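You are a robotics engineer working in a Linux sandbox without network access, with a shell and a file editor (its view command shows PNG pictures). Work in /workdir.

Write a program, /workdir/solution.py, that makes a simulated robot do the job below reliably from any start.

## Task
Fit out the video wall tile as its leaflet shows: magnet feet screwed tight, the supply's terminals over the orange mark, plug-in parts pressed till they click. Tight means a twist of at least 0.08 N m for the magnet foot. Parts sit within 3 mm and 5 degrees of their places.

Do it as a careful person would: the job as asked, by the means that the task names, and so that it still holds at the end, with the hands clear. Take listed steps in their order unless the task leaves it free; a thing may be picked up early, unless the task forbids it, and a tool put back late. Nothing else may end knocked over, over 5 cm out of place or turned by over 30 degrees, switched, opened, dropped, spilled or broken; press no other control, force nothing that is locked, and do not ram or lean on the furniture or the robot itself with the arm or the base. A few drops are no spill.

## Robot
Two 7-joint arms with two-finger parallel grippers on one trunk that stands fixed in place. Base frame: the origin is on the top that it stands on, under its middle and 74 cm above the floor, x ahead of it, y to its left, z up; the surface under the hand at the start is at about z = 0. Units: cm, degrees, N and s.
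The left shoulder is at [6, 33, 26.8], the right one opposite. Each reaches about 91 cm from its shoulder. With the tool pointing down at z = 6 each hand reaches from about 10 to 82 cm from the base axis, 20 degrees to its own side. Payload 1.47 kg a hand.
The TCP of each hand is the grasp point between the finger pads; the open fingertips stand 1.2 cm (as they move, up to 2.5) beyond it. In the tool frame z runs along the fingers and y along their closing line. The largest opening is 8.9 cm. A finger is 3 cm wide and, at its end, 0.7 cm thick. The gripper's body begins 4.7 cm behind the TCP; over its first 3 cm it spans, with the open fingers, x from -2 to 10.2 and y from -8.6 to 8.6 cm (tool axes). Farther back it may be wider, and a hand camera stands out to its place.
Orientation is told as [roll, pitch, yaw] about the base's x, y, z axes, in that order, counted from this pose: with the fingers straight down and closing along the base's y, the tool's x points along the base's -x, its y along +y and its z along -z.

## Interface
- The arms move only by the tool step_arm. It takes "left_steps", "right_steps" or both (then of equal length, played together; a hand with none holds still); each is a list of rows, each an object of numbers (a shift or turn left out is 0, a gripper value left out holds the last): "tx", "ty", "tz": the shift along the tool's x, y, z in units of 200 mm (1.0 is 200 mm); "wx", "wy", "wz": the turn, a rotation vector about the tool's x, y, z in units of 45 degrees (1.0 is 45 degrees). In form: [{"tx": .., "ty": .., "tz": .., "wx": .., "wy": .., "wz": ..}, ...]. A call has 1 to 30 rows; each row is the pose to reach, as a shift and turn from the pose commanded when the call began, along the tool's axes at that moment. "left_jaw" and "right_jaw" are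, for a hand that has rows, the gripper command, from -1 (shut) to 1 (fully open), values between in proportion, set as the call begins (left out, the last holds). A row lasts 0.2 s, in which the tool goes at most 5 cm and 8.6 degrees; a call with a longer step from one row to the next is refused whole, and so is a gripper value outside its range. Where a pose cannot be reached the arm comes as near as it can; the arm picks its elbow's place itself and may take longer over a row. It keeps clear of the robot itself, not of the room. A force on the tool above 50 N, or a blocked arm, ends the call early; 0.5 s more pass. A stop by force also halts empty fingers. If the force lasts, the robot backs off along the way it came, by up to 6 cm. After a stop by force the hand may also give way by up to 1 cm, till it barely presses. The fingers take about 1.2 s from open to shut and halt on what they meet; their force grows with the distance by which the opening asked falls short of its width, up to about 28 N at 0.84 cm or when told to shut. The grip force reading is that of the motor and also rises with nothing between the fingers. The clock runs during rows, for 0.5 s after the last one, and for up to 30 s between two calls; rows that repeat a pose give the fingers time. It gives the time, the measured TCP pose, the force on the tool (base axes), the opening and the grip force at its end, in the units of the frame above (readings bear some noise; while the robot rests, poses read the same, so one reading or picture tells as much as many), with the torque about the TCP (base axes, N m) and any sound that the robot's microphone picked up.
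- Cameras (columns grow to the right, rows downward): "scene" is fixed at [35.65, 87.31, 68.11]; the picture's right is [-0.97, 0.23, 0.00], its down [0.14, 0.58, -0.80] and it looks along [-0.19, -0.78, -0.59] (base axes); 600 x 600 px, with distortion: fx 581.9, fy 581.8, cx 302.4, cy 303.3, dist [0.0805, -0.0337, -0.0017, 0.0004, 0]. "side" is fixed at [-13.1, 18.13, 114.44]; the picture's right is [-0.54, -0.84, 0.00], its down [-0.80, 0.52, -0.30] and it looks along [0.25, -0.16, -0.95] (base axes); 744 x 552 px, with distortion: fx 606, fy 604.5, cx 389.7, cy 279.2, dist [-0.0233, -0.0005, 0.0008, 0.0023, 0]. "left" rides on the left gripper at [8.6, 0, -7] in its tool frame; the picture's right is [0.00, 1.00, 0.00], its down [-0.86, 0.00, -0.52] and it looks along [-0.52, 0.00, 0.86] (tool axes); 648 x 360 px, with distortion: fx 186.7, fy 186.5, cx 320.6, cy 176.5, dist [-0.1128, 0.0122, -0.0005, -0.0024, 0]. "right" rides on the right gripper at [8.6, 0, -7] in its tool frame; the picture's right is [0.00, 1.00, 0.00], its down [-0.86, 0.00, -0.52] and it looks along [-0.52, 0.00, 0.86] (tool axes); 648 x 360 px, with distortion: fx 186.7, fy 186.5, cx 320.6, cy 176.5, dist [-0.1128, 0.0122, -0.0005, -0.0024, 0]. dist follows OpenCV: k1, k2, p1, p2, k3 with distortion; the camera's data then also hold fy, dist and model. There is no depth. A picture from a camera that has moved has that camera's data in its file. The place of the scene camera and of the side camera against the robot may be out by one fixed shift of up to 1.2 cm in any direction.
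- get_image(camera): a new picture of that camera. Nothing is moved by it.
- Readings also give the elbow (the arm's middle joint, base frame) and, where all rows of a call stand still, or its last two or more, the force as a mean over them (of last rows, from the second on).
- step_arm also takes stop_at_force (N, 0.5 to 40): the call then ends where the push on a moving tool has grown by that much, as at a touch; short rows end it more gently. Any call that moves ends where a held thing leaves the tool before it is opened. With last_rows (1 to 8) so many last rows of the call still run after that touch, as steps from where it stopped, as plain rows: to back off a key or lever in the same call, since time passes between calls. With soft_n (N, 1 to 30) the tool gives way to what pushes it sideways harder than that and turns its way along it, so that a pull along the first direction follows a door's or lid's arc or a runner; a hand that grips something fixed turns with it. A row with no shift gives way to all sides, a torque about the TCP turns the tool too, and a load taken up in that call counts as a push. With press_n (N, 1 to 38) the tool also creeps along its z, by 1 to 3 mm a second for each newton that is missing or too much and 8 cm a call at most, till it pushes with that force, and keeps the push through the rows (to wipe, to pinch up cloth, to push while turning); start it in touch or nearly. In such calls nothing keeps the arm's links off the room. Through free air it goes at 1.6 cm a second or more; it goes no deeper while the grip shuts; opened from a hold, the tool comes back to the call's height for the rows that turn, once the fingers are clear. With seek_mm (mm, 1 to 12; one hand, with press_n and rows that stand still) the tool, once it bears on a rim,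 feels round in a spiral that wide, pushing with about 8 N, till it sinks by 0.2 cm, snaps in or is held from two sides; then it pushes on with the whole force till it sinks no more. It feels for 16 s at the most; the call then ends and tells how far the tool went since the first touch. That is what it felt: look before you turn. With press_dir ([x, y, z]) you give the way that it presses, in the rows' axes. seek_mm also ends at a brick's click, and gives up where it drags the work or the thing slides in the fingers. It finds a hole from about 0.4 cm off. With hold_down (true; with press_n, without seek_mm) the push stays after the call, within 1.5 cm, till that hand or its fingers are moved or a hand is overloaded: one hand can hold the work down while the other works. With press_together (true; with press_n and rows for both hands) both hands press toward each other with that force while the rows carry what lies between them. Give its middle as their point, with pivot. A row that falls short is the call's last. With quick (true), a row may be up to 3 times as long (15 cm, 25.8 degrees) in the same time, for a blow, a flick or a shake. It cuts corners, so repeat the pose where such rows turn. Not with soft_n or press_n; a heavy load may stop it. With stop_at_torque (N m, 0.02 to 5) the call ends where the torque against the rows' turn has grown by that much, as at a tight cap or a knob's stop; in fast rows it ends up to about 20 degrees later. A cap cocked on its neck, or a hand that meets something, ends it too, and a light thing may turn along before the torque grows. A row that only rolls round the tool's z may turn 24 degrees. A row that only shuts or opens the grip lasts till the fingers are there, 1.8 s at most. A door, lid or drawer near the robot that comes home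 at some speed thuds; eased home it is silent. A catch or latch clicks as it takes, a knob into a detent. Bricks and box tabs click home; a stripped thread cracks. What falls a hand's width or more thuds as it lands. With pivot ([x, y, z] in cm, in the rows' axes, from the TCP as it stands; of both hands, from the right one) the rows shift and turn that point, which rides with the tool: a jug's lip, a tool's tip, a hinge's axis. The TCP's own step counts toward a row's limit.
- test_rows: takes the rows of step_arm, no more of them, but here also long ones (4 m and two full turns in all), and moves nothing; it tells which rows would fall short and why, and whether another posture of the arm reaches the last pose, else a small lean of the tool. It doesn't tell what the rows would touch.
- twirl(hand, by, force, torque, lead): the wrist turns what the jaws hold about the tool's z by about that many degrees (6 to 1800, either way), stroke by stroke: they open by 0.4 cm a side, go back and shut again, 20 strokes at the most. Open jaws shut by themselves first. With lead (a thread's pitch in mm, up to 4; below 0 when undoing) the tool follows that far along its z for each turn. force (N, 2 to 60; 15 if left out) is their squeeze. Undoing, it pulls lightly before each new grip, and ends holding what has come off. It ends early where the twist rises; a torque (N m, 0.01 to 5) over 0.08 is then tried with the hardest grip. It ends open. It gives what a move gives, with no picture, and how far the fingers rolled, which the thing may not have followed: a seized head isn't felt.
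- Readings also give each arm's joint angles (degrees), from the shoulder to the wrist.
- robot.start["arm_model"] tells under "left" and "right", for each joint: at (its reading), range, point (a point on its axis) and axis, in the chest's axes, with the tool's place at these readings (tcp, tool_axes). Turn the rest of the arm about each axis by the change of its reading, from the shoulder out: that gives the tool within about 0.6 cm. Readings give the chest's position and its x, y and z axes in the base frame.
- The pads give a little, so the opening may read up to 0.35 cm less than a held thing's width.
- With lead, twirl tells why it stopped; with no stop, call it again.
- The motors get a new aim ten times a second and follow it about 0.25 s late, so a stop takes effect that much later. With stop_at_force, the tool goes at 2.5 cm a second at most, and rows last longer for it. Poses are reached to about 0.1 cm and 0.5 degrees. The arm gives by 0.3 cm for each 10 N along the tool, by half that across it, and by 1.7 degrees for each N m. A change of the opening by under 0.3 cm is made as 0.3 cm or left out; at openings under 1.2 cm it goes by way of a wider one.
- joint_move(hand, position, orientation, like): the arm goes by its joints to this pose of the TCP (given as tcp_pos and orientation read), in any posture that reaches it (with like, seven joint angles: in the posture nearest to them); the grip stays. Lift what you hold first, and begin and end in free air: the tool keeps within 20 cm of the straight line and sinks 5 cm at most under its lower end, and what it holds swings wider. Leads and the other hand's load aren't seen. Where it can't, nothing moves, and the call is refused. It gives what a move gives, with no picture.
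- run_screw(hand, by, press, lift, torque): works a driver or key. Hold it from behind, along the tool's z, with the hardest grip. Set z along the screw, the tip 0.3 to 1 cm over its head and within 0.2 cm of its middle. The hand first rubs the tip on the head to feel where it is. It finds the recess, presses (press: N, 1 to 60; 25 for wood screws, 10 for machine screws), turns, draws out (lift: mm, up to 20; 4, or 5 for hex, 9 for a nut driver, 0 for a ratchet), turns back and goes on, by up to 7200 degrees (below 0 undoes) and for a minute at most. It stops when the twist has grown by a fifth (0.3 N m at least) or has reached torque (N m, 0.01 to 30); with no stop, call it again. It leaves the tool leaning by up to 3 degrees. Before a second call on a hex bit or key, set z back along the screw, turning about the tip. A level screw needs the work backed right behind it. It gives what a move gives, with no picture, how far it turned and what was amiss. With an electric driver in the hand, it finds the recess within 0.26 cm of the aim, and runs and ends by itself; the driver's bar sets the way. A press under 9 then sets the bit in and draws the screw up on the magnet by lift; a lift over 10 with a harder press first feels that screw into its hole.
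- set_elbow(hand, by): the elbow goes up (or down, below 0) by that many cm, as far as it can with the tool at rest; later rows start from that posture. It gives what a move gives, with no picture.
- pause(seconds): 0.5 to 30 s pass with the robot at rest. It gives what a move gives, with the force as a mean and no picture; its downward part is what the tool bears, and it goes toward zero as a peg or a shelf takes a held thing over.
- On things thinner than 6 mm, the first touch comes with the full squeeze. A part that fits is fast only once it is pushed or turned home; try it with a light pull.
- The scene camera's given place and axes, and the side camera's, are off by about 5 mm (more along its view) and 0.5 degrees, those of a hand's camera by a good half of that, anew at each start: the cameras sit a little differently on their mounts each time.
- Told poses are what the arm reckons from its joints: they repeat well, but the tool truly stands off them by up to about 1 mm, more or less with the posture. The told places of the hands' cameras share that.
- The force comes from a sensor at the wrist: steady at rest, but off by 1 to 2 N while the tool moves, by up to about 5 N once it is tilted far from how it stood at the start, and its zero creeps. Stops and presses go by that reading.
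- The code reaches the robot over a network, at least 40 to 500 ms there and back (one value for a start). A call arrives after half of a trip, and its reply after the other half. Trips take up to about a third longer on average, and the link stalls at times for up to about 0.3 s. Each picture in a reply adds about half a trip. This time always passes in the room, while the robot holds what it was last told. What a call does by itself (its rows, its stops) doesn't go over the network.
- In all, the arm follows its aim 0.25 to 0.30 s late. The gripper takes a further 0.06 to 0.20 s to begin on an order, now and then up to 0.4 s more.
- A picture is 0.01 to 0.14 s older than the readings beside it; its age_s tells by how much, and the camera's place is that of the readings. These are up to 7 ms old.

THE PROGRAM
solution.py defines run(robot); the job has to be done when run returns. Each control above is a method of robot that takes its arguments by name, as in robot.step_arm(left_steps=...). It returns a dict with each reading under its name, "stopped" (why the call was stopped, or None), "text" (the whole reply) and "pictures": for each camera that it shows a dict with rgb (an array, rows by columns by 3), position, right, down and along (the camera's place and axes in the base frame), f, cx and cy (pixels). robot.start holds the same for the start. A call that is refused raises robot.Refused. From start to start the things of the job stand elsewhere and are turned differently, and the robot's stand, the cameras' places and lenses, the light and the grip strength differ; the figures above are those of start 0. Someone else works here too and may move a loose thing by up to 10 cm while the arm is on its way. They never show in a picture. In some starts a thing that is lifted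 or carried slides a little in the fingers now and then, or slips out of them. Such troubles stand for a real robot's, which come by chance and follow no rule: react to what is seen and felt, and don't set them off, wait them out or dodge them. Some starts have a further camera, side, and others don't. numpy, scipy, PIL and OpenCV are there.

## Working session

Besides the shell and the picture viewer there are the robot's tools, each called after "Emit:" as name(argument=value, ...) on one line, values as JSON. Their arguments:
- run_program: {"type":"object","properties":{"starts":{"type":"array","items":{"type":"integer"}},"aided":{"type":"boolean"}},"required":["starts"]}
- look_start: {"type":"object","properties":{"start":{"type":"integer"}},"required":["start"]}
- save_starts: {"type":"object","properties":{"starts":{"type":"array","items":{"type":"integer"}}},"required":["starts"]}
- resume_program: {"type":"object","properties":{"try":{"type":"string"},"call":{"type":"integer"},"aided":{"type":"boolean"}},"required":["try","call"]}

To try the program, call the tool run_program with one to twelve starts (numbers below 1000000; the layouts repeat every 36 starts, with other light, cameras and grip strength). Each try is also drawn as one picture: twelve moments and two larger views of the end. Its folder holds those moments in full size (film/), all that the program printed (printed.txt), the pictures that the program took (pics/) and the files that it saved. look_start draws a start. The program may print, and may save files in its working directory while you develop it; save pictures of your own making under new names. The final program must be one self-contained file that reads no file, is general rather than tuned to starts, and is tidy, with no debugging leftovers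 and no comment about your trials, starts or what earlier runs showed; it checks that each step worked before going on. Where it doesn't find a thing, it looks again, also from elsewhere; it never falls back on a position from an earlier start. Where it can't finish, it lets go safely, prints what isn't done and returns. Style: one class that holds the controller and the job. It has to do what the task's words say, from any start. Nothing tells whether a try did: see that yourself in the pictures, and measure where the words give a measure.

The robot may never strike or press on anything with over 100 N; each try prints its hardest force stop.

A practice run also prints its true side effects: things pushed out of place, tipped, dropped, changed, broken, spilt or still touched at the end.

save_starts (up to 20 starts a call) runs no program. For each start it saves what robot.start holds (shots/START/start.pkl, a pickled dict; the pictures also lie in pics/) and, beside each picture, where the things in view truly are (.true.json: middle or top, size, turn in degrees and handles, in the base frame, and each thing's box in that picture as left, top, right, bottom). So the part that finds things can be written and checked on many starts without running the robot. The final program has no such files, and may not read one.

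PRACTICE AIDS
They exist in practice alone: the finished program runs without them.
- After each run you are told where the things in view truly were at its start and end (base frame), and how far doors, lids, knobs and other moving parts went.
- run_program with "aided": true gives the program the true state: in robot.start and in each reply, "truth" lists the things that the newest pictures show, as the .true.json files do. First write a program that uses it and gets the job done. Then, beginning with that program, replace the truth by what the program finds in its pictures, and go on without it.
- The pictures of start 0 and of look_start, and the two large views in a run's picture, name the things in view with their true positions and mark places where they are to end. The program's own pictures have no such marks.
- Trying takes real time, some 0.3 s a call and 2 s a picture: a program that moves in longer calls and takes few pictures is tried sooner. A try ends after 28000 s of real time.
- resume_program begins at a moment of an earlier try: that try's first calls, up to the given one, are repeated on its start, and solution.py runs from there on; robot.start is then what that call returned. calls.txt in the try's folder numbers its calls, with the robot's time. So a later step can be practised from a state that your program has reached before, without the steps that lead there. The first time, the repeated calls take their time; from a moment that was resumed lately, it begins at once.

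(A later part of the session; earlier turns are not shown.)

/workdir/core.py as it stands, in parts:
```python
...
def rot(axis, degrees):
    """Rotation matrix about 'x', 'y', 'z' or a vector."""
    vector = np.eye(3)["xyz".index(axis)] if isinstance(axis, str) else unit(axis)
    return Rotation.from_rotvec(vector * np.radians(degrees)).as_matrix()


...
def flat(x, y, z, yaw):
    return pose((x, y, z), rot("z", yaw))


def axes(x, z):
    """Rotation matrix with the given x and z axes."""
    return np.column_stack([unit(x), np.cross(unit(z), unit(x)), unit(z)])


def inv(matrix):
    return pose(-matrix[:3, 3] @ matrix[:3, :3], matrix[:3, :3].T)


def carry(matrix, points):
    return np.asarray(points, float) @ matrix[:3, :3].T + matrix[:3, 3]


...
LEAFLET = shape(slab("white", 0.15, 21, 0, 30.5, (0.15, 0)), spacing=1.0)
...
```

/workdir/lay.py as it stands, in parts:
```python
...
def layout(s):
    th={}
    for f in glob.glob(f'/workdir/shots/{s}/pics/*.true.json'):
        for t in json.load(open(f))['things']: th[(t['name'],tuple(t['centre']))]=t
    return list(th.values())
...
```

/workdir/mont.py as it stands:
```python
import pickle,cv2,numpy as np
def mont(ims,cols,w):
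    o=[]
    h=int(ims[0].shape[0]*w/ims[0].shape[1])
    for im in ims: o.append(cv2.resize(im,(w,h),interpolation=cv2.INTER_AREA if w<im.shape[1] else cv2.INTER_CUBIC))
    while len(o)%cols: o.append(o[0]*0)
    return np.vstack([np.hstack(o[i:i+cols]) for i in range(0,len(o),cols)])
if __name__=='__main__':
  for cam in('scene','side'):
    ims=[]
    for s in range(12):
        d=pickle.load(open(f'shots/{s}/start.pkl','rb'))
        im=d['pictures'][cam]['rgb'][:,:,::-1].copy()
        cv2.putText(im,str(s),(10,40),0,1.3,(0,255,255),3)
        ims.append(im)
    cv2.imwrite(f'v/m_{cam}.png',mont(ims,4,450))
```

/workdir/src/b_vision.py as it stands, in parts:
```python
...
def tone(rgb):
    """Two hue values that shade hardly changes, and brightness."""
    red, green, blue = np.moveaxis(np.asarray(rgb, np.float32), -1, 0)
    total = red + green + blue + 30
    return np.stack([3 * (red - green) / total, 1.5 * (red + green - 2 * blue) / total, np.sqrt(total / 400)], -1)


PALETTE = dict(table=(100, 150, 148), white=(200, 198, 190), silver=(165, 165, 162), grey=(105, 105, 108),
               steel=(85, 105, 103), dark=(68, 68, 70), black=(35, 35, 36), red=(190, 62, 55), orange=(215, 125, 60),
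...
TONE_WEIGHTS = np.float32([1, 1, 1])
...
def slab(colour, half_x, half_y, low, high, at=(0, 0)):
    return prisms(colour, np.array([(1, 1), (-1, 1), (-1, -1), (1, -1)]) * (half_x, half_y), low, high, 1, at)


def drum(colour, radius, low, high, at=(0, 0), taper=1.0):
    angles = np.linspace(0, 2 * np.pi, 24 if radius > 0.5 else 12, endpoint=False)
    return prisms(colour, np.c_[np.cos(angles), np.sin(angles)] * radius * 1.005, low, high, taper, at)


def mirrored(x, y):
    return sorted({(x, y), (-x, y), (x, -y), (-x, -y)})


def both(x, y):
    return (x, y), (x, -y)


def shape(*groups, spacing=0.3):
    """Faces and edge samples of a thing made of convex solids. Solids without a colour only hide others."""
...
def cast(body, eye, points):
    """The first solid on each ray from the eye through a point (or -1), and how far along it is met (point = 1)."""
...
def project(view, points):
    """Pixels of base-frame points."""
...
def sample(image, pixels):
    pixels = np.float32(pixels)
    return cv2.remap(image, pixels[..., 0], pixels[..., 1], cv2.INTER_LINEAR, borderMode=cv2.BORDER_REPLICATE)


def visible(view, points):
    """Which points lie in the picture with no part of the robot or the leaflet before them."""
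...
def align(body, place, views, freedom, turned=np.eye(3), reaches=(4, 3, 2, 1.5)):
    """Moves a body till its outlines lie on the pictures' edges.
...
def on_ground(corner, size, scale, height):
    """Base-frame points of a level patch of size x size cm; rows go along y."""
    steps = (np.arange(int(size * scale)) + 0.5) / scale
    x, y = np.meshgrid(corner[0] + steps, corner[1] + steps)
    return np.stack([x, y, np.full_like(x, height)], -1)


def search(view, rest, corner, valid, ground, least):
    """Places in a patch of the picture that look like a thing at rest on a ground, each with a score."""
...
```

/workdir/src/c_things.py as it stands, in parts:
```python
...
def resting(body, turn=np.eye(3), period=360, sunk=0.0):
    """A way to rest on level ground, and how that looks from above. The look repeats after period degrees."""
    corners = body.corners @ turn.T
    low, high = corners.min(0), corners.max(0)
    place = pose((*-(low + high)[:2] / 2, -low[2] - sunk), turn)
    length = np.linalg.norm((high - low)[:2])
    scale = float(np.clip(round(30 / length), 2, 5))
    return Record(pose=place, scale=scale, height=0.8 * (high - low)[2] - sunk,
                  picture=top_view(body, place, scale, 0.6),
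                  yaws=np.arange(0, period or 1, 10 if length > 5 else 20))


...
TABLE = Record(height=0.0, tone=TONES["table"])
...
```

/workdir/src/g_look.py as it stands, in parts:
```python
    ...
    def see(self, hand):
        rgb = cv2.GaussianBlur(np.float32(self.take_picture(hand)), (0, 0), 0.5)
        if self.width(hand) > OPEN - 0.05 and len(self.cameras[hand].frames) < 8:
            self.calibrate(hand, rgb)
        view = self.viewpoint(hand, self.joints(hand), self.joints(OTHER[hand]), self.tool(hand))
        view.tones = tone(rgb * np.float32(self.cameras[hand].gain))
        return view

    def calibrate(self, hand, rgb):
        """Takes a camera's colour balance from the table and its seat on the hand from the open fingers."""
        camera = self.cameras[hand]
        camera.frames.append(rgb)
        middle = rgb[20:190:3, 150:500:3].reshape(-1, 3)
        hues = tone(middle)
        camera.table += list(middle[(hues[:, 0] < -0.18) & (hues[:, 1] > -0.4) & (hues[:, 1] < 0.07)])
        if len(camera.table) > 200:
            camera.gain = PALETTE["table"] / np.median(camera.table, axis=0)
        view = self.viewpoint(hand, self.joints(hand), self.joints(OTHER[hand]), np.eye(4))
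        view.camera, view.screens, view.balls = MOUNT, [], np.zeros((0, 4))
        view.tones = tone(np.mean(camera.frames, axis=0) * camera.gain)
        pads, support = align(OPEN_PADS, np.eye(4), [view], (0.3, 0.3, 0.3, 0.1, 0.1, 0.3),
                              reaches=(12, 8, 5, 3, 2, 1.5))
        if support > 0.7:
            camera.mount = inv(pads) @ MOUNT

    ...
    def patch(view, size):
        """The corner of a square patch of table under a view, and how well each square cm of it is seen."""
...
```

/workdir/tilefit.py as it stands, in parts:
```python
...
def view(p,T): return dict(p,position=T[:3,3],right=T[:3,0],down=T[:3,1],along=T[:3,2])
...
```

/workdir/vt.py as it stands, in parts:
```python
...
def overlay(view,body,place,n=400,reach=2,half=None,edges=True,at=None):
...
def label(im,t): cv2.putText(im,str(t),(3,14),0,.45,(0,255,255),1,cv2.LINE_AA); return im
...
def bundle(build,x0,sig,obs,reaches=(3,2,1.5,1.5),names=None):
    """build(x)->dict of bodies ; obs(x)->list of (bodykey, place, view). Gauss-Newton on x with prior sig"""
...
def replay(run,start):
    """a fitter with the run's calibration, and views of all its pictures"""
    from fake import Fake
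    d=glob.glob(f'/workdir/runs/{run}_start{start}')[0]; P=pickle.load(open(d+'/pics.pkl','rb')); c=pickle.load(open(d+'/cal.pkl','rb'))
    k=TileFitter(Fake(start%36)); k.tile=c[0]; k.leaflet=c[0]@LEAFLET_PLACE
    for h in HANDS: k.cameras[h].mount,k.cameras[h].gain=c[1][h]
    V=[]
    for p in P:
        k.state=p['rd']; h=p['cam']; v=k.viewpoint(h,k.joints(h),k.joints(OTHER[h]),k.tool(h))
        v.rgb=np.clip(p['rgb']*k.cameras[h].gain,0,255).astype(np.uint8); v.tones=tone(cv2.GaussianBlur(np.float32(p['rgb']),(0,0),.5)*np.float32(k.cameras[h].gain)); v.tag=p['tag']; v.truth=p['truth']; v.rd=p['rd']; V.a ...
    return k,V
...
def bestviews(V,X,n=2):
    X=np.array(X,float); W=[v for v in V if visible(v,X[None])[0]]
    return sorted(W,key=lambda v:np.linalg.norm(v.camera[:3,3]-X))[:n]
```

View /workdir/v/a.png

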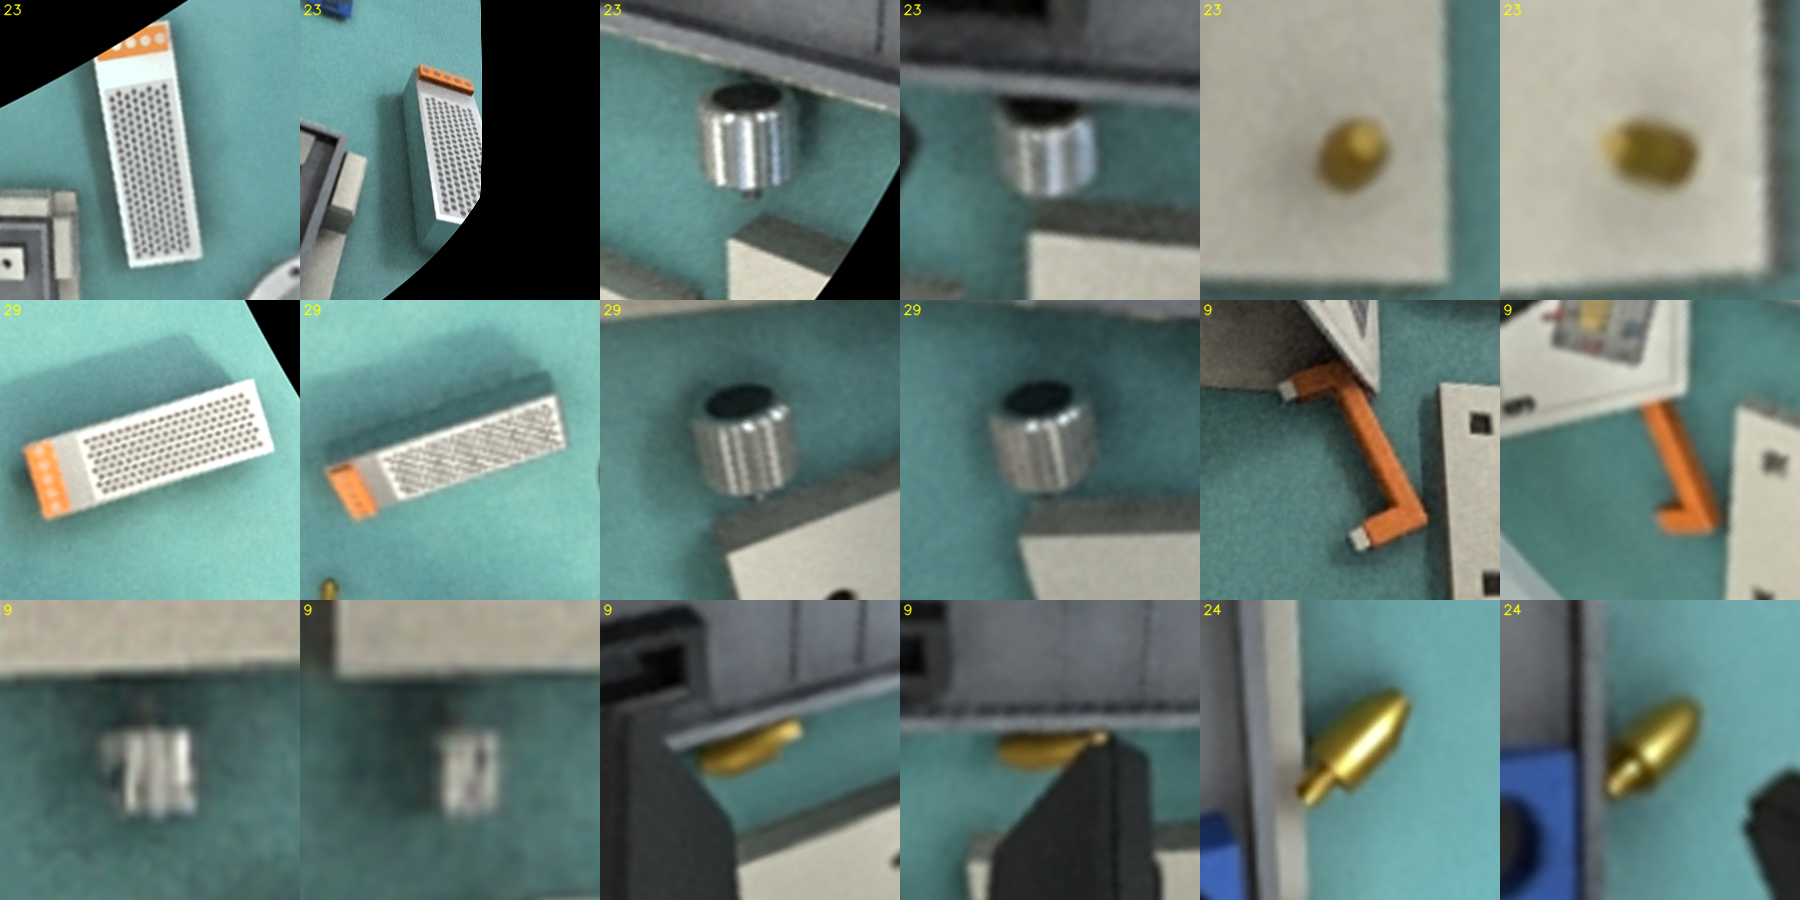

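```bash
cd /workdir && python3 - <<'E'
s=open('src/c_things.py').read()
s=s.replace("return Record(pose=place, scale=scale,","return Record(body=body, pose=place, upright=turn[2, 2] > 0.9, period=period, scale=scale,")
s+='''

# A part's frame lies under its middle as it is fitted, with x along its length.
SIDE = rot("x", 90)
FOOT = shape(drum("dark", 0.2, 0, 0.7), drum("steel", 0.98, 0.7, 2.28), drum("silver", 0.98, 2.28, 2.29),
             drum("dark", 0.68, 2.29, 2.3))
LYING_FOOT = shape(drum("dark", 0.2, 0, 0.7), drum("silver", 0.98, 0.7, 2.29), drum("black", 0.68, 2.29, 2.3))
BOARD = shape(slab("green", 5.4, 2.3, 0.6, 0.8), slab("dark", 3.3, 1.74, 0.8, 1.3),
              slab("black", 2.44, 0.17, 1.3, 1.31, both(0, 1.19)), slab("silver", 0.7, 1.74, 0.8, 1.7, mirrored(4.55, 0)),
              slab(None, 0.15, 1.5, 0, 0.6, mirrored(4, 0)))
CARD = shape(slab("blue", 3.4, 1.8, 0.52, 0.7), slab("silver", 1.55, 1.5, 0.7, 1.53),
             slab("dark", 0.53, 0.66, 0.7, 0.8, mirrored(2.48, 0)), slab(None, 2.3, 0.12, 0, 0.52, both(0, 1.19)))
COVER = shape(slab("yellow", 6.45, 2.9, 0, 3))
SUPPLY = shape(slab("steel", 5.7, 2.2, 0, 2.89, (-1.3, 0)), slab("silver", 5.7, 2.2, 2.89, 2.9, (-1.3, 0)),
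               slab("steel", 1.3, 2.2, 0, 1.59, (5.7, 0)), slab("silver", 1.3, 2.2, 1.59, 1.6, (5.7, 0)),
               slab("orange", 0.7, 2.1, 1.6, 2.5, (6.3, 0)))
INLET, OUTLET = (shape(drum(colour, 0.85, 0, 0.8), drum(colour, 1.3, 0.8, 2.78), drum("dark", 0.9, 2.78, 2.79),
                       drum(colour, 0.5, 2.79, 2.8)) for colour in ("blue", "white"))
LOCK = shape(slab("red", 2.65, 0.8, 0.8, 2.08), slab("silver", 1.22, 0.48, 0, 0.8))
PIN = shape(drum("gold", 0.27, 0, 0.8), drum("gold", 0.62, 0.8, 2.1), drum("gold", 0.62, 2.1, 2.9, taper=0.42))
HANDLE = shape(slab("orange", 5.05, 0.7, 2.85, 4.17), slab("orange", 0.62, 0.68, 0.8, 2.85, mirrored(4.43, 0)),
               slab("silver", 0.48, 0.48, 0, 0.8, mirrored(4.4, 0)))
KINDS = (
    Record(name="magnet foot", rests=[resting(FOOT, period=0), resting(LYING_FOOT, SIDE)]),
    Record(name="hub board", rests=[resting(BOARD, period=180)]),
    Record(name="receiving card", rests=[resting(CARD, period=180)]),
    Record(name="hub cover", rests=[resting(COVER, period=180)]),
    Record(name="power supply", rests=[resting(SUPPLY)]),
    Record(name="power inlet", rests=[resting(INLET, period=0)]),
    Record(name="power outlet", rests=[resting(OUTLET, period=0)]),
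    Record(name="side lock", rests=[resting(LOCK, period=180), resting(LOCK, SIDE)]),
    Record(name="locating pin", rests=[resting(PIN, period=0), resting(PIN, SIDE)]),
    Record(name="carrying handle", rests=[resting(HANDLE, period=180), resting(HANDLE, SIDE)]))
'''
open('src/c_things.py','w').write(s)
s=open('src/b_vision.py').read()
s+='''

def likeness(view, body, place):
    """How well a picture shows the body at a place, against whatever lies round it: 1 at best, None if hidden."""
    eye, middle = view.camera[:3, 3], carry(place, body.middle)
    facing = axes(np.cross(view.camera[:3, 1], middle - eye), middle - eye)
    reach = np.linalg.norm(body.corners - body.middle, axis=1).max() + 0.6
    steps = np.linspace(-reach, reach, int(np.clip(12 * reach, 36, 64)))
    points = middle + np.stack(np.meshgrid(steps, steps), -1) @ facing[:, :2].T
    hit, depth = cast(body, carry(inv(place), eye), carry(inv(place), points.reshape(-1, 3)))
    shown = visible(view, eye + (points.reshape(-1, 3) - eye) * np.minimum(depth, 1)[:, None])
    away = ndimage.distance_transform_edt((hit < 0).reshape(points.shape[:2])).ravel() * (steps[1] - steps[0])
    inside, around = shown & (body.tones[hit, 2] > 0), shown & (away > 0) & (away < 0.6)
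    if inside.sum() < 0.45 * (hit >= 0).sum() or around.sum() < 10:
        return None
    seen = sample(view.tones, project(view, points)).reshape(-1, 3)
    ground = np.median(seen[around], axis=0)
    seen, wanted = (seen - ground) * TONE_WEIGHTS, (body.tones[hit[inside]] - ground) * TONE_WEIGHTS
    stray = np.minimum((seen[around] ** 2).sum(1), 2 * (wanted ** 2).sum(1).mean()).sum()
    return float(2 * (seen[inside] * wanted).sum() / ((seen[inside] ** 2).sum() + (wanted ** 2).sum() + stray))
'''
s=s.replace('''PALETTE = dict(''','''def is_table(tones):
    return (tones[..., 0] < -0.18) & (tones[..., 0] > -0.6) & (tones[..., 1] > -0.4) & (tones[..., 1] < 0.05)


PALETTE = dict(''')
open('src/b_vision.py','w').write(s)
s=open('src/g_look.py').read()
s=s.replace('''        view.tones = tone(rgb * np.float32(self.cameras[hand].gain))
        return view
''','''        view.tones = self.develop(hand, rgb)
        return view

    def develop(self, hand, rgb):
        """A picture's tones, exposed so that the table has its usual brightness."""
        rgb = rgb * np.float32(self.cameras[hand].gain)
        some = rgb[10:290:4, 80:570:4].reshape(-1, 3)
        table = some[is_table(tone(some))]
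        return tone(rgb * (sum(PALETTE["table"]) / np.percentile(table.sum(1), 60) if len(table) > 400 else 1))
''')
s=s.replace('''        hues = tone(middle)
        camera.table += list(middle[(hues[:, 0] < -0.18) & (hues[:, 1] > -0.4) & (hues[:, 1] < 0.07)])
''','''        camera.table += list(middle[is_table(tone(middle))])
''')
open('src/g_look.py','w').write(s)
s=open('vt.py').read()
s=s.replace("v.tones=tone(cv2.GaussianBlur(np.float32(p['rgb']),(0,0),.5)*np.float32(k.cameras[h].gain))","v.tones=k.develop(h,cv2.GaussianBlur(np.float32(p['rgb']),(0,0),.5))")
open('vt.py','w').write(s)
E
cat > t5.py <<'E'
from vt import *
from lay import layout
from collections import defaultdict
G=defaultdict(list);B=defaultdict(list);COL=defaultdict(list)
for n in (9,24,23,29):
    k,V=replay('013',n); L=layout(n); t0=time.time()
    for v in V:
        if v.tag=='cal' or v.camera[2,3]>40: continue
        c,q=k.patch(v,52); loc=carry(inv(k.tile),on_ground(c,52,1,0))
        valid=(q>.4)&(abs(loc[...,:2]).max(-1)>13.3)&(loc[...,1]<47)
        for K in KINDS:
            for i,r in enumerate(K.rests):
                for sc,T in search(v,r,c,valid,TABLE,.4)[:6]:
                    T,sup=align(r.body,T,[v],(.4,.4,0,0,0,8 if r.period else 0),reaches=(3,2,1.5)); lk=likeness(v,r.body,T)
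                    m=carry(T,r.body.middle); tr=[t for t in L if np.linalg.norm(m[:2]-t['centre'][:2])<1.3 and t['name']==K.name and (t['tilt']<45)==r.upright]
                    (G if tr else B)[K.name,i].append((round(lk or 0,2),round(sc,2),round(sup,2),n,*carry(inv(k.tile),m)[:2].round().astype(int).tolist()))
                    if tr:
                        pts=carry(T,r.body.middle)+np.random.uniform(-1,1,(3000,3))*(r.body.corners.max(0)-r.body.middle).max(); h=cast(r.body,carry(inv(T),v.camera[:3,3]),carry(inv(T),pts))[0]; s=sample(v.tones,project(v,pts)[None])[0]
                        for j in set(h)-{-1}: COL[K.name,i,tuple(r.body.tones[j].round(2))].append(np.median(s[h==j],0))
    print(n,time.time()-t0)
for key in [(K.name,i) for K in KINDS for i in range(len(K.rests))]:
    print(key,len(G[key]),'good',sorted(G[key])[:2],'med',np.median([g[0] for g in G[key]] or [0]),'\n      bad',sorted(B[key])[::-1][:3])
for key,c in COL.items():
    if np.isfinite(key[2][0]): print(key[:2],np.array(key[2]),np.mean(c,0),np.std(c,0))
E
python3 t5.py
```

```text
9 26.365973472595215
24 25.960540533065796
23 28.162891149520874
29 31.87777090072632
('magnet foot', 0) 29 good [(0.6, 0.63, 0.59, 24, 7, 16), (0.65, 0.58, 0.65, 29, -25, 30)] med 0.82 
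      bad [(0.63, 0.66, 0.22, 23, -13, 14), (0.63, 0.65, 0.2, 24, 21, -21), (0.62, 0.64, 0.23, 24, 17, 15)]
('magnet foot', 1) 2 good [(0.66, 0.75, 0.43, 29, -5, 17), (0.81, 0.74, 0.58, 9, -6, 37)] med 0.7350000000000001 
      bad [(0.81, 0.79, 0.57, 29, -19, 6), (0.79, 0.71, 0.33, 9, -22, -27), (0.77, 0.77, 0.55, 9, 1, 42)]
('hub board', 0) 9 good [(0.65, 0.66, 0.35, 24, -4, -24), (0.69, 0.71, 0.34, 24, -4, -24)] med 0.79 
      bad [(0.67, 0.71, 0.44, 24, -4, -26), (0.58, 0.66, 0.17, 23, 21, 20), (0.54, 0.64, 0.07, 24, 21, 20)]
('receiving card', 0) 9 good [(0.62, 0.44, 0.79, 29, -1, -22), (0.62, 0.61, 0.79, 29, -1, -22)] med 0.66 
      bad [(0.38, 0.41, 0.43, 23, -7, -39), (0.35, 0.43, 0.35, 9, -6, -45), (0.24, 0.4, 0.31, 29, -3, -18)]
('hub cover', 0) 8 good [(0.91, 0.94, 0.67, 23, 1, -29), (0.95, 0.95, 0.98, 23, 1, -29)] med 0.975 
      bad [(0.82, 0.93, 0.34, 9, 8, -21), (0.73, 0.82, 0.25, 23, -2, -29), (0.52, 0.47, 0.12, 9, -6, 45)]
('power supply', 0) 12 good [(0, 0.57, 0.44, 29, -29, -13), (0.76, 0.69, 0.42, 29, -30, -14)] med 0.865 
      bad [(0.79, 0.8, 0.49, 29, 1, 28), (0.77, 0.67, 0.24, 23, -31, 9), (0.75, 0.7, 0.25, 9, -30, 15)]
('power inlet', 0) 8 good [(0.64, 0.53, 0.65, 23, 3, -47), (0.66, 0.56, 1.0, 9, 8, -37)] med 0.75 
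      bad [(0.51, 0.46, 0.37, 23, -8, -37), (0.49, 0.48, 0.29, 9, -8, -46), (0.48, 0.51, 0.29, 29, -3, -20)]
('power outlet', 0) 8 good [(0.75, 0.84, 0.92, 29, -14, -20), (0.79, 0.78, 0.93, 29, -14, -20)] med 0.86 
      bad [(0.62, 0.68, 0.08, 24, 21, -21), (0.61, 0.67, 0.36, 29, -1, -22), (0.61, 0.64, 0.23, 23, -38, -5)]
('side lock', 0) 3 good [(0.81, 0.9, 0.64, 29, 3, 22), (0.88, 0.9, 0.5, 29, 3, 23)] med 0.88 
      bad [(0.88, 0.94, 0.45, 23, -20, 36), (0.87, 0.95, 0.5, 9, -26, 18), (0.86, 0.93, 0.4, 29, 11, 42)]
('side lock', 1) 13 good [(0.83, 0.88, 0.52, 9, -26, 18), (0.84, 0.88, 0.47, 23, -29, 14)] med 0.92 
      bad [(0.95, 0.86, 0.76, 29, 3, 21), (0.92, 0.81, 0.48, 29, 3, 23), (0.85, 0.85, 0.69, 29, 3, 21)]
('locating pin', 0) 3 good [(0.68, 0.67, 0.38, 23, -8, 31), (0.84, 0.69, 0.68, 23, -8, 31)] med 0.84 
      bad [(0.84, 0.77, 0.69, 29, -21, -1), (0.83, 0.75, 0.92, 9, -19, 29), (0.79, 0.76, 0.67, 9, -19, 30)]
('locating pin', 1) 18 good [(0.68, 0.58, 0.62, 23, -14, 24), (0.74, 0.87, 0.8, 24, -15, 4)] med 0.875 
      bad [(0.81, 0.81, 0.61, 23, -8, 32), (0.75, 0.79, 0.62, 23, -8, 31), (0.73, 0.74, 0.38, 23, -18, -23)]
('carrying handle', 0) 0 good [] med 0.0 
      bad [(0.88, 0.91, 0.74, 29, 20, 34), (0.87, 0.91, 0.5, 23, 19, 32), (0.87, 0.9, 0.77, 24, 21, 36)]
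('carrying handle', 1) 6 good [(0.92, 0.88, 0.76, 9, 18, 25), (0.94, 0.93, 0.9, 24, 22, 36)] med 0.945 
      bad [(0.73, 0.75, 0.26, 23, -5, 46), (0.71, 0.79, 0.28, 9, -5, 46), (0.71, 0.78, 0.26, 29, -5, 45)]
('magnet foot', 0) [-0.19 -0.07  0.9 ] [-0.28 -0.1   0.85] [0.06 0.04 0.08]
('magnet foot', 0) [0.   0.02 1.14] [-0.08 -0.02  1.11] [0.03 0.04 0.12]
('magnet foot', 0) [ 0.   -0.03  0.77] [-0.01  0.03  0.82] [0.03 0.04 0.07]
('locating pin', 1) [0.24 0.77 0.96] [0.08 0.51 0.93] [0.08 0.13 0.07]
('hub board', 0) [-0.62  0.17  0.72] [-0.33  0.02  0.73] [0.11 0.04 0.07]
('hub board', 0) [ 0.   -0.03  0.77] [-0.02  0.01  0.7 ] [0.01 0.03 0.04]
('hub board', 0) [ 0.   -0.02  0.58] [-0.1   0.03  0.61] [0.07 0.04 0.09]
('hub board', 0) [0.   0.02 1.14] [-0.05  0.03  1.06] [0.03 0.03 0.13]
('receiving card', 0) [-0.36 -0.87  0.96] [-0.24 -0.49  0.86] [0.05 0.08 0.04]
('receiving card', 0) [0.   0.02 1.14] [-0.04 -0.01  1.02] [0.02 0.03 0.1 ]
('receiving card', 0) [ 0.   -0.03  0.77] [-0.07 -0.18  0.79] [0.04 0.1  0.06]
('power supply', 0) [-0.19 -0.07  0.9 ] [-0.17 -0.06  0.98] [0.12 0.07 0.19]
('power supply', 0) [0.   0.02 1.14] [-0.01  0.03  1.14] [0.1  0.08 0.14]
('power supply', 0) [0.63 0.77 1.04] [0.36 0.45 1.1 ] [0.1  0.11 0.08]
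('hub cover', 0) [0.26 0.87 1.08] [0.24 0.83 1.06] [0.07 0.07 0.03]
('power inlet', 0) [-0.36 -0.87  0.96] [-0.28 -0.51  0.87] [0.08 0.11 0.09]
('power inlet', 0) [ 0.   -0.03  0.77] [-0.11 -0.3   0.8 ] [0.02 0.05 0.1 ]
('power outlet', 0) [0.01 0.04 1.24] [-0.06  0.03  1.14] [0.07 0.05 0.12]
('power outlet', 0) [ 0.   -0.03  0.77] [0.02 0.08 0.88] [0.02 0.03 0.07]
('side lock', 1) [1.14 0.63 0.92] [0.88 0.51 0.93] [0.1  0.06 0.05]
('side lock', 1) [0.   0.02 1.14] [-0.01  0.03  1.19] [0.05 0.03 0.15]
('magnet foot', 1) [ 0.   -0.03  0.77] [-0.2  -0.06  0.88] [0.01 0.01 0.02]
('magnet foot', 1) [0.   0.02 1.14] [-0.07  0.01  1.04] [0.04 0.02 0.08]
('magnet foot', 1) [ 0.   -0.02  0.58] [-0.21 -0.07  0.89] [0. 0. 0.]
('carrying handle', 1) [0.63 0.77 1.04] [0.6  0.73 1.03] [0.03 0.04 0.08]
('carrying handle', 1) [0.   0.02 1.14] [-0.05  0.04  1.15] [0.07 0.05 0.19]
('locating pin', 0) [0.24 0.77 0.96] [0.12 0.41 0.99] [0.08 0.24 0.15]
('side lock', 0) [1.14 0.63 0.92] [0.93 0.54 0.97] [0.12 0.08 0.05]
('side lock', 0) [0.   0.02 1.14] [0.06 0.13 1.04] [0.02 0.01 0.06]
```

```bash
cd /workdir && python3 - <<'E'
s=open('src/b_vision.py').read()
i=s.index('PALETTE = dict('); j=s.index('TONES = ')
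s=s[:i]+'''PALETTE = dict(table=(100, 150, 148), white=(190, 192, 186), silver=(152, 157, 152), grey=(105, 105, 108),
               steel=(80, 104, 104), dark=(68, 69, 69), black=(35, 36, 36), red=(186, 70, 64), orange=(210, 125, 62),
               yellow=(205, 168, 57), gold=(148, 128, 62), blue=(60, 100, 165), green=(45, 77, 56))
'''+s[j:]
open('src/b_vision.py','w').write(s)
E
cat > t6.py <<'E'
from vt import *
ims=[]
R={n:replay('013',n) for n in(24,23,29)}
k,V=R[24]
def go(name,vs,pl,x0,D,b,sig=.3):
    B=lambda x:{0:b(Record(**dict(zip(D,x[3:]))))}
    x=bundle(B,np.r_[x0,list(D.values())],[.5,.5,3]+[sig]*len(D),lambda x:[(0,pl(*x[:3]),v) for v in vs],reaches=(5,4,3,2,1.5))
    print(name,x[:3],{k:round(float(a),2) for k,a in zip(D,x[3:])})
    ims.extend(label(overlay(v,B(x)[0],pl(*x[:3]),400),name) for v in vs[:2])
F=lambda x,y,a:flat(x,y,0,a)
go('lockh',bestviews(V,(43.5,28,1.3),4),F,(43.5,28,0),dict(a=5.8,b=6.8,sx=-2.6,sy=3.2,hx=3.6),lambda d:shape(slab('grey',d.a,d.b,0,1.29),slab('white',d.a,d.b,1.29,1.3),slab('grey',1.25,.5,1.3,1.31,both(d.sx,d.sy)),slab('grey',.5,.5,1.3,1.31,both(d.hx,4.4))))
go('magh',bestviews(V,(28.5,28,1.3),4),F,(28.5,28,0),dict(a=4.85,b=8.1,sx=2.4,sy=5.4),lambda d:shape(slab('grey',d.a,d.b,0,1.29),slab('white',d.a,d.b,1.29,1.3),drum('dark',.3,1.3,1.31,[(a*d.sx,b*d.sy) for a in(1,-1) for b in(1,0,-1)])))
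for n,x0 in((24,(19,-26.5,-35)),(23,(18,-45.8,-81)),(29,(7.5,-62.8,17))):
  go('supply',bestviews(R[n][1],(*x0[:2],1.3),4),F,x0,dict(e=4.4,t=2.9,s=1.6,o0=5.6,ot=2.5,ob=2.1),lambda d:shape(slab("steel", (d.e+7)/2, 2.2, 0, d.t-.01, ((d.e-7)/2, 0)), slab("silver", (d.e+7)/2, 2.2, d.t-.01, d.t, ((d.e-7)/2, 0)),slab("steel", (7-d.e)/2, 2.2, 0, d.s-.01, ((7+d.e)/2, 0)), slab("silver", (7-d.e)/2, 2.2, d.s-.01, d.s, ((7+d.e)/2, 0)),slab("orange", (7-d.o0)/2, d.ob, d.s, d.ot, ((7+d.o0)/2, 0))),.5)
for v in (V[1],V[4]): v.screens=v.screens[:1]; ims.append(overlay(v,LEAFLET,k.leaflet,400,half=200,at=(320,180)))
cv2.imwrite('v/a.png',mont(ims,4,400))
E
python3 t6.py
```

```text
median res 0.315 support 0.92
lockh [43.52 28.04 -0.13] {'a': 5.85, 'b': 6.9, 'sx': -2.58, 'sy': 3.28, 'hx': 3.56}
median res 0.21 support 0.97
magh [28.56 28.05  0.07] {'a': 4.87, 'b': 8.08, 'sx': 2.7, 'sy': 5.57}
median res 0.337 support 0.88
supply [ 18.85 -26.41 -35.19] {'e': 5.58, 't': 2.36, 's': 2.56, 'o0': 5.57, 'ot': 2.86, 'ob': 2.0}
median res 0.429 support 0.92
supply [ 18.04 -45.84 -81.32] {'e': 5.54, 't': 2.59, 's': 2.58, 'o0': 5.55, 'ot': 2.94, 'ob': 2.07}
median res 0.428 support 0.9
supply [  7.48 -62.92  17.02] {'e': 4.8, 't': 2.37, 's': 2.39, 'o0': 5.48, 'ot': 2.74, 'ob': 2.15}
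```

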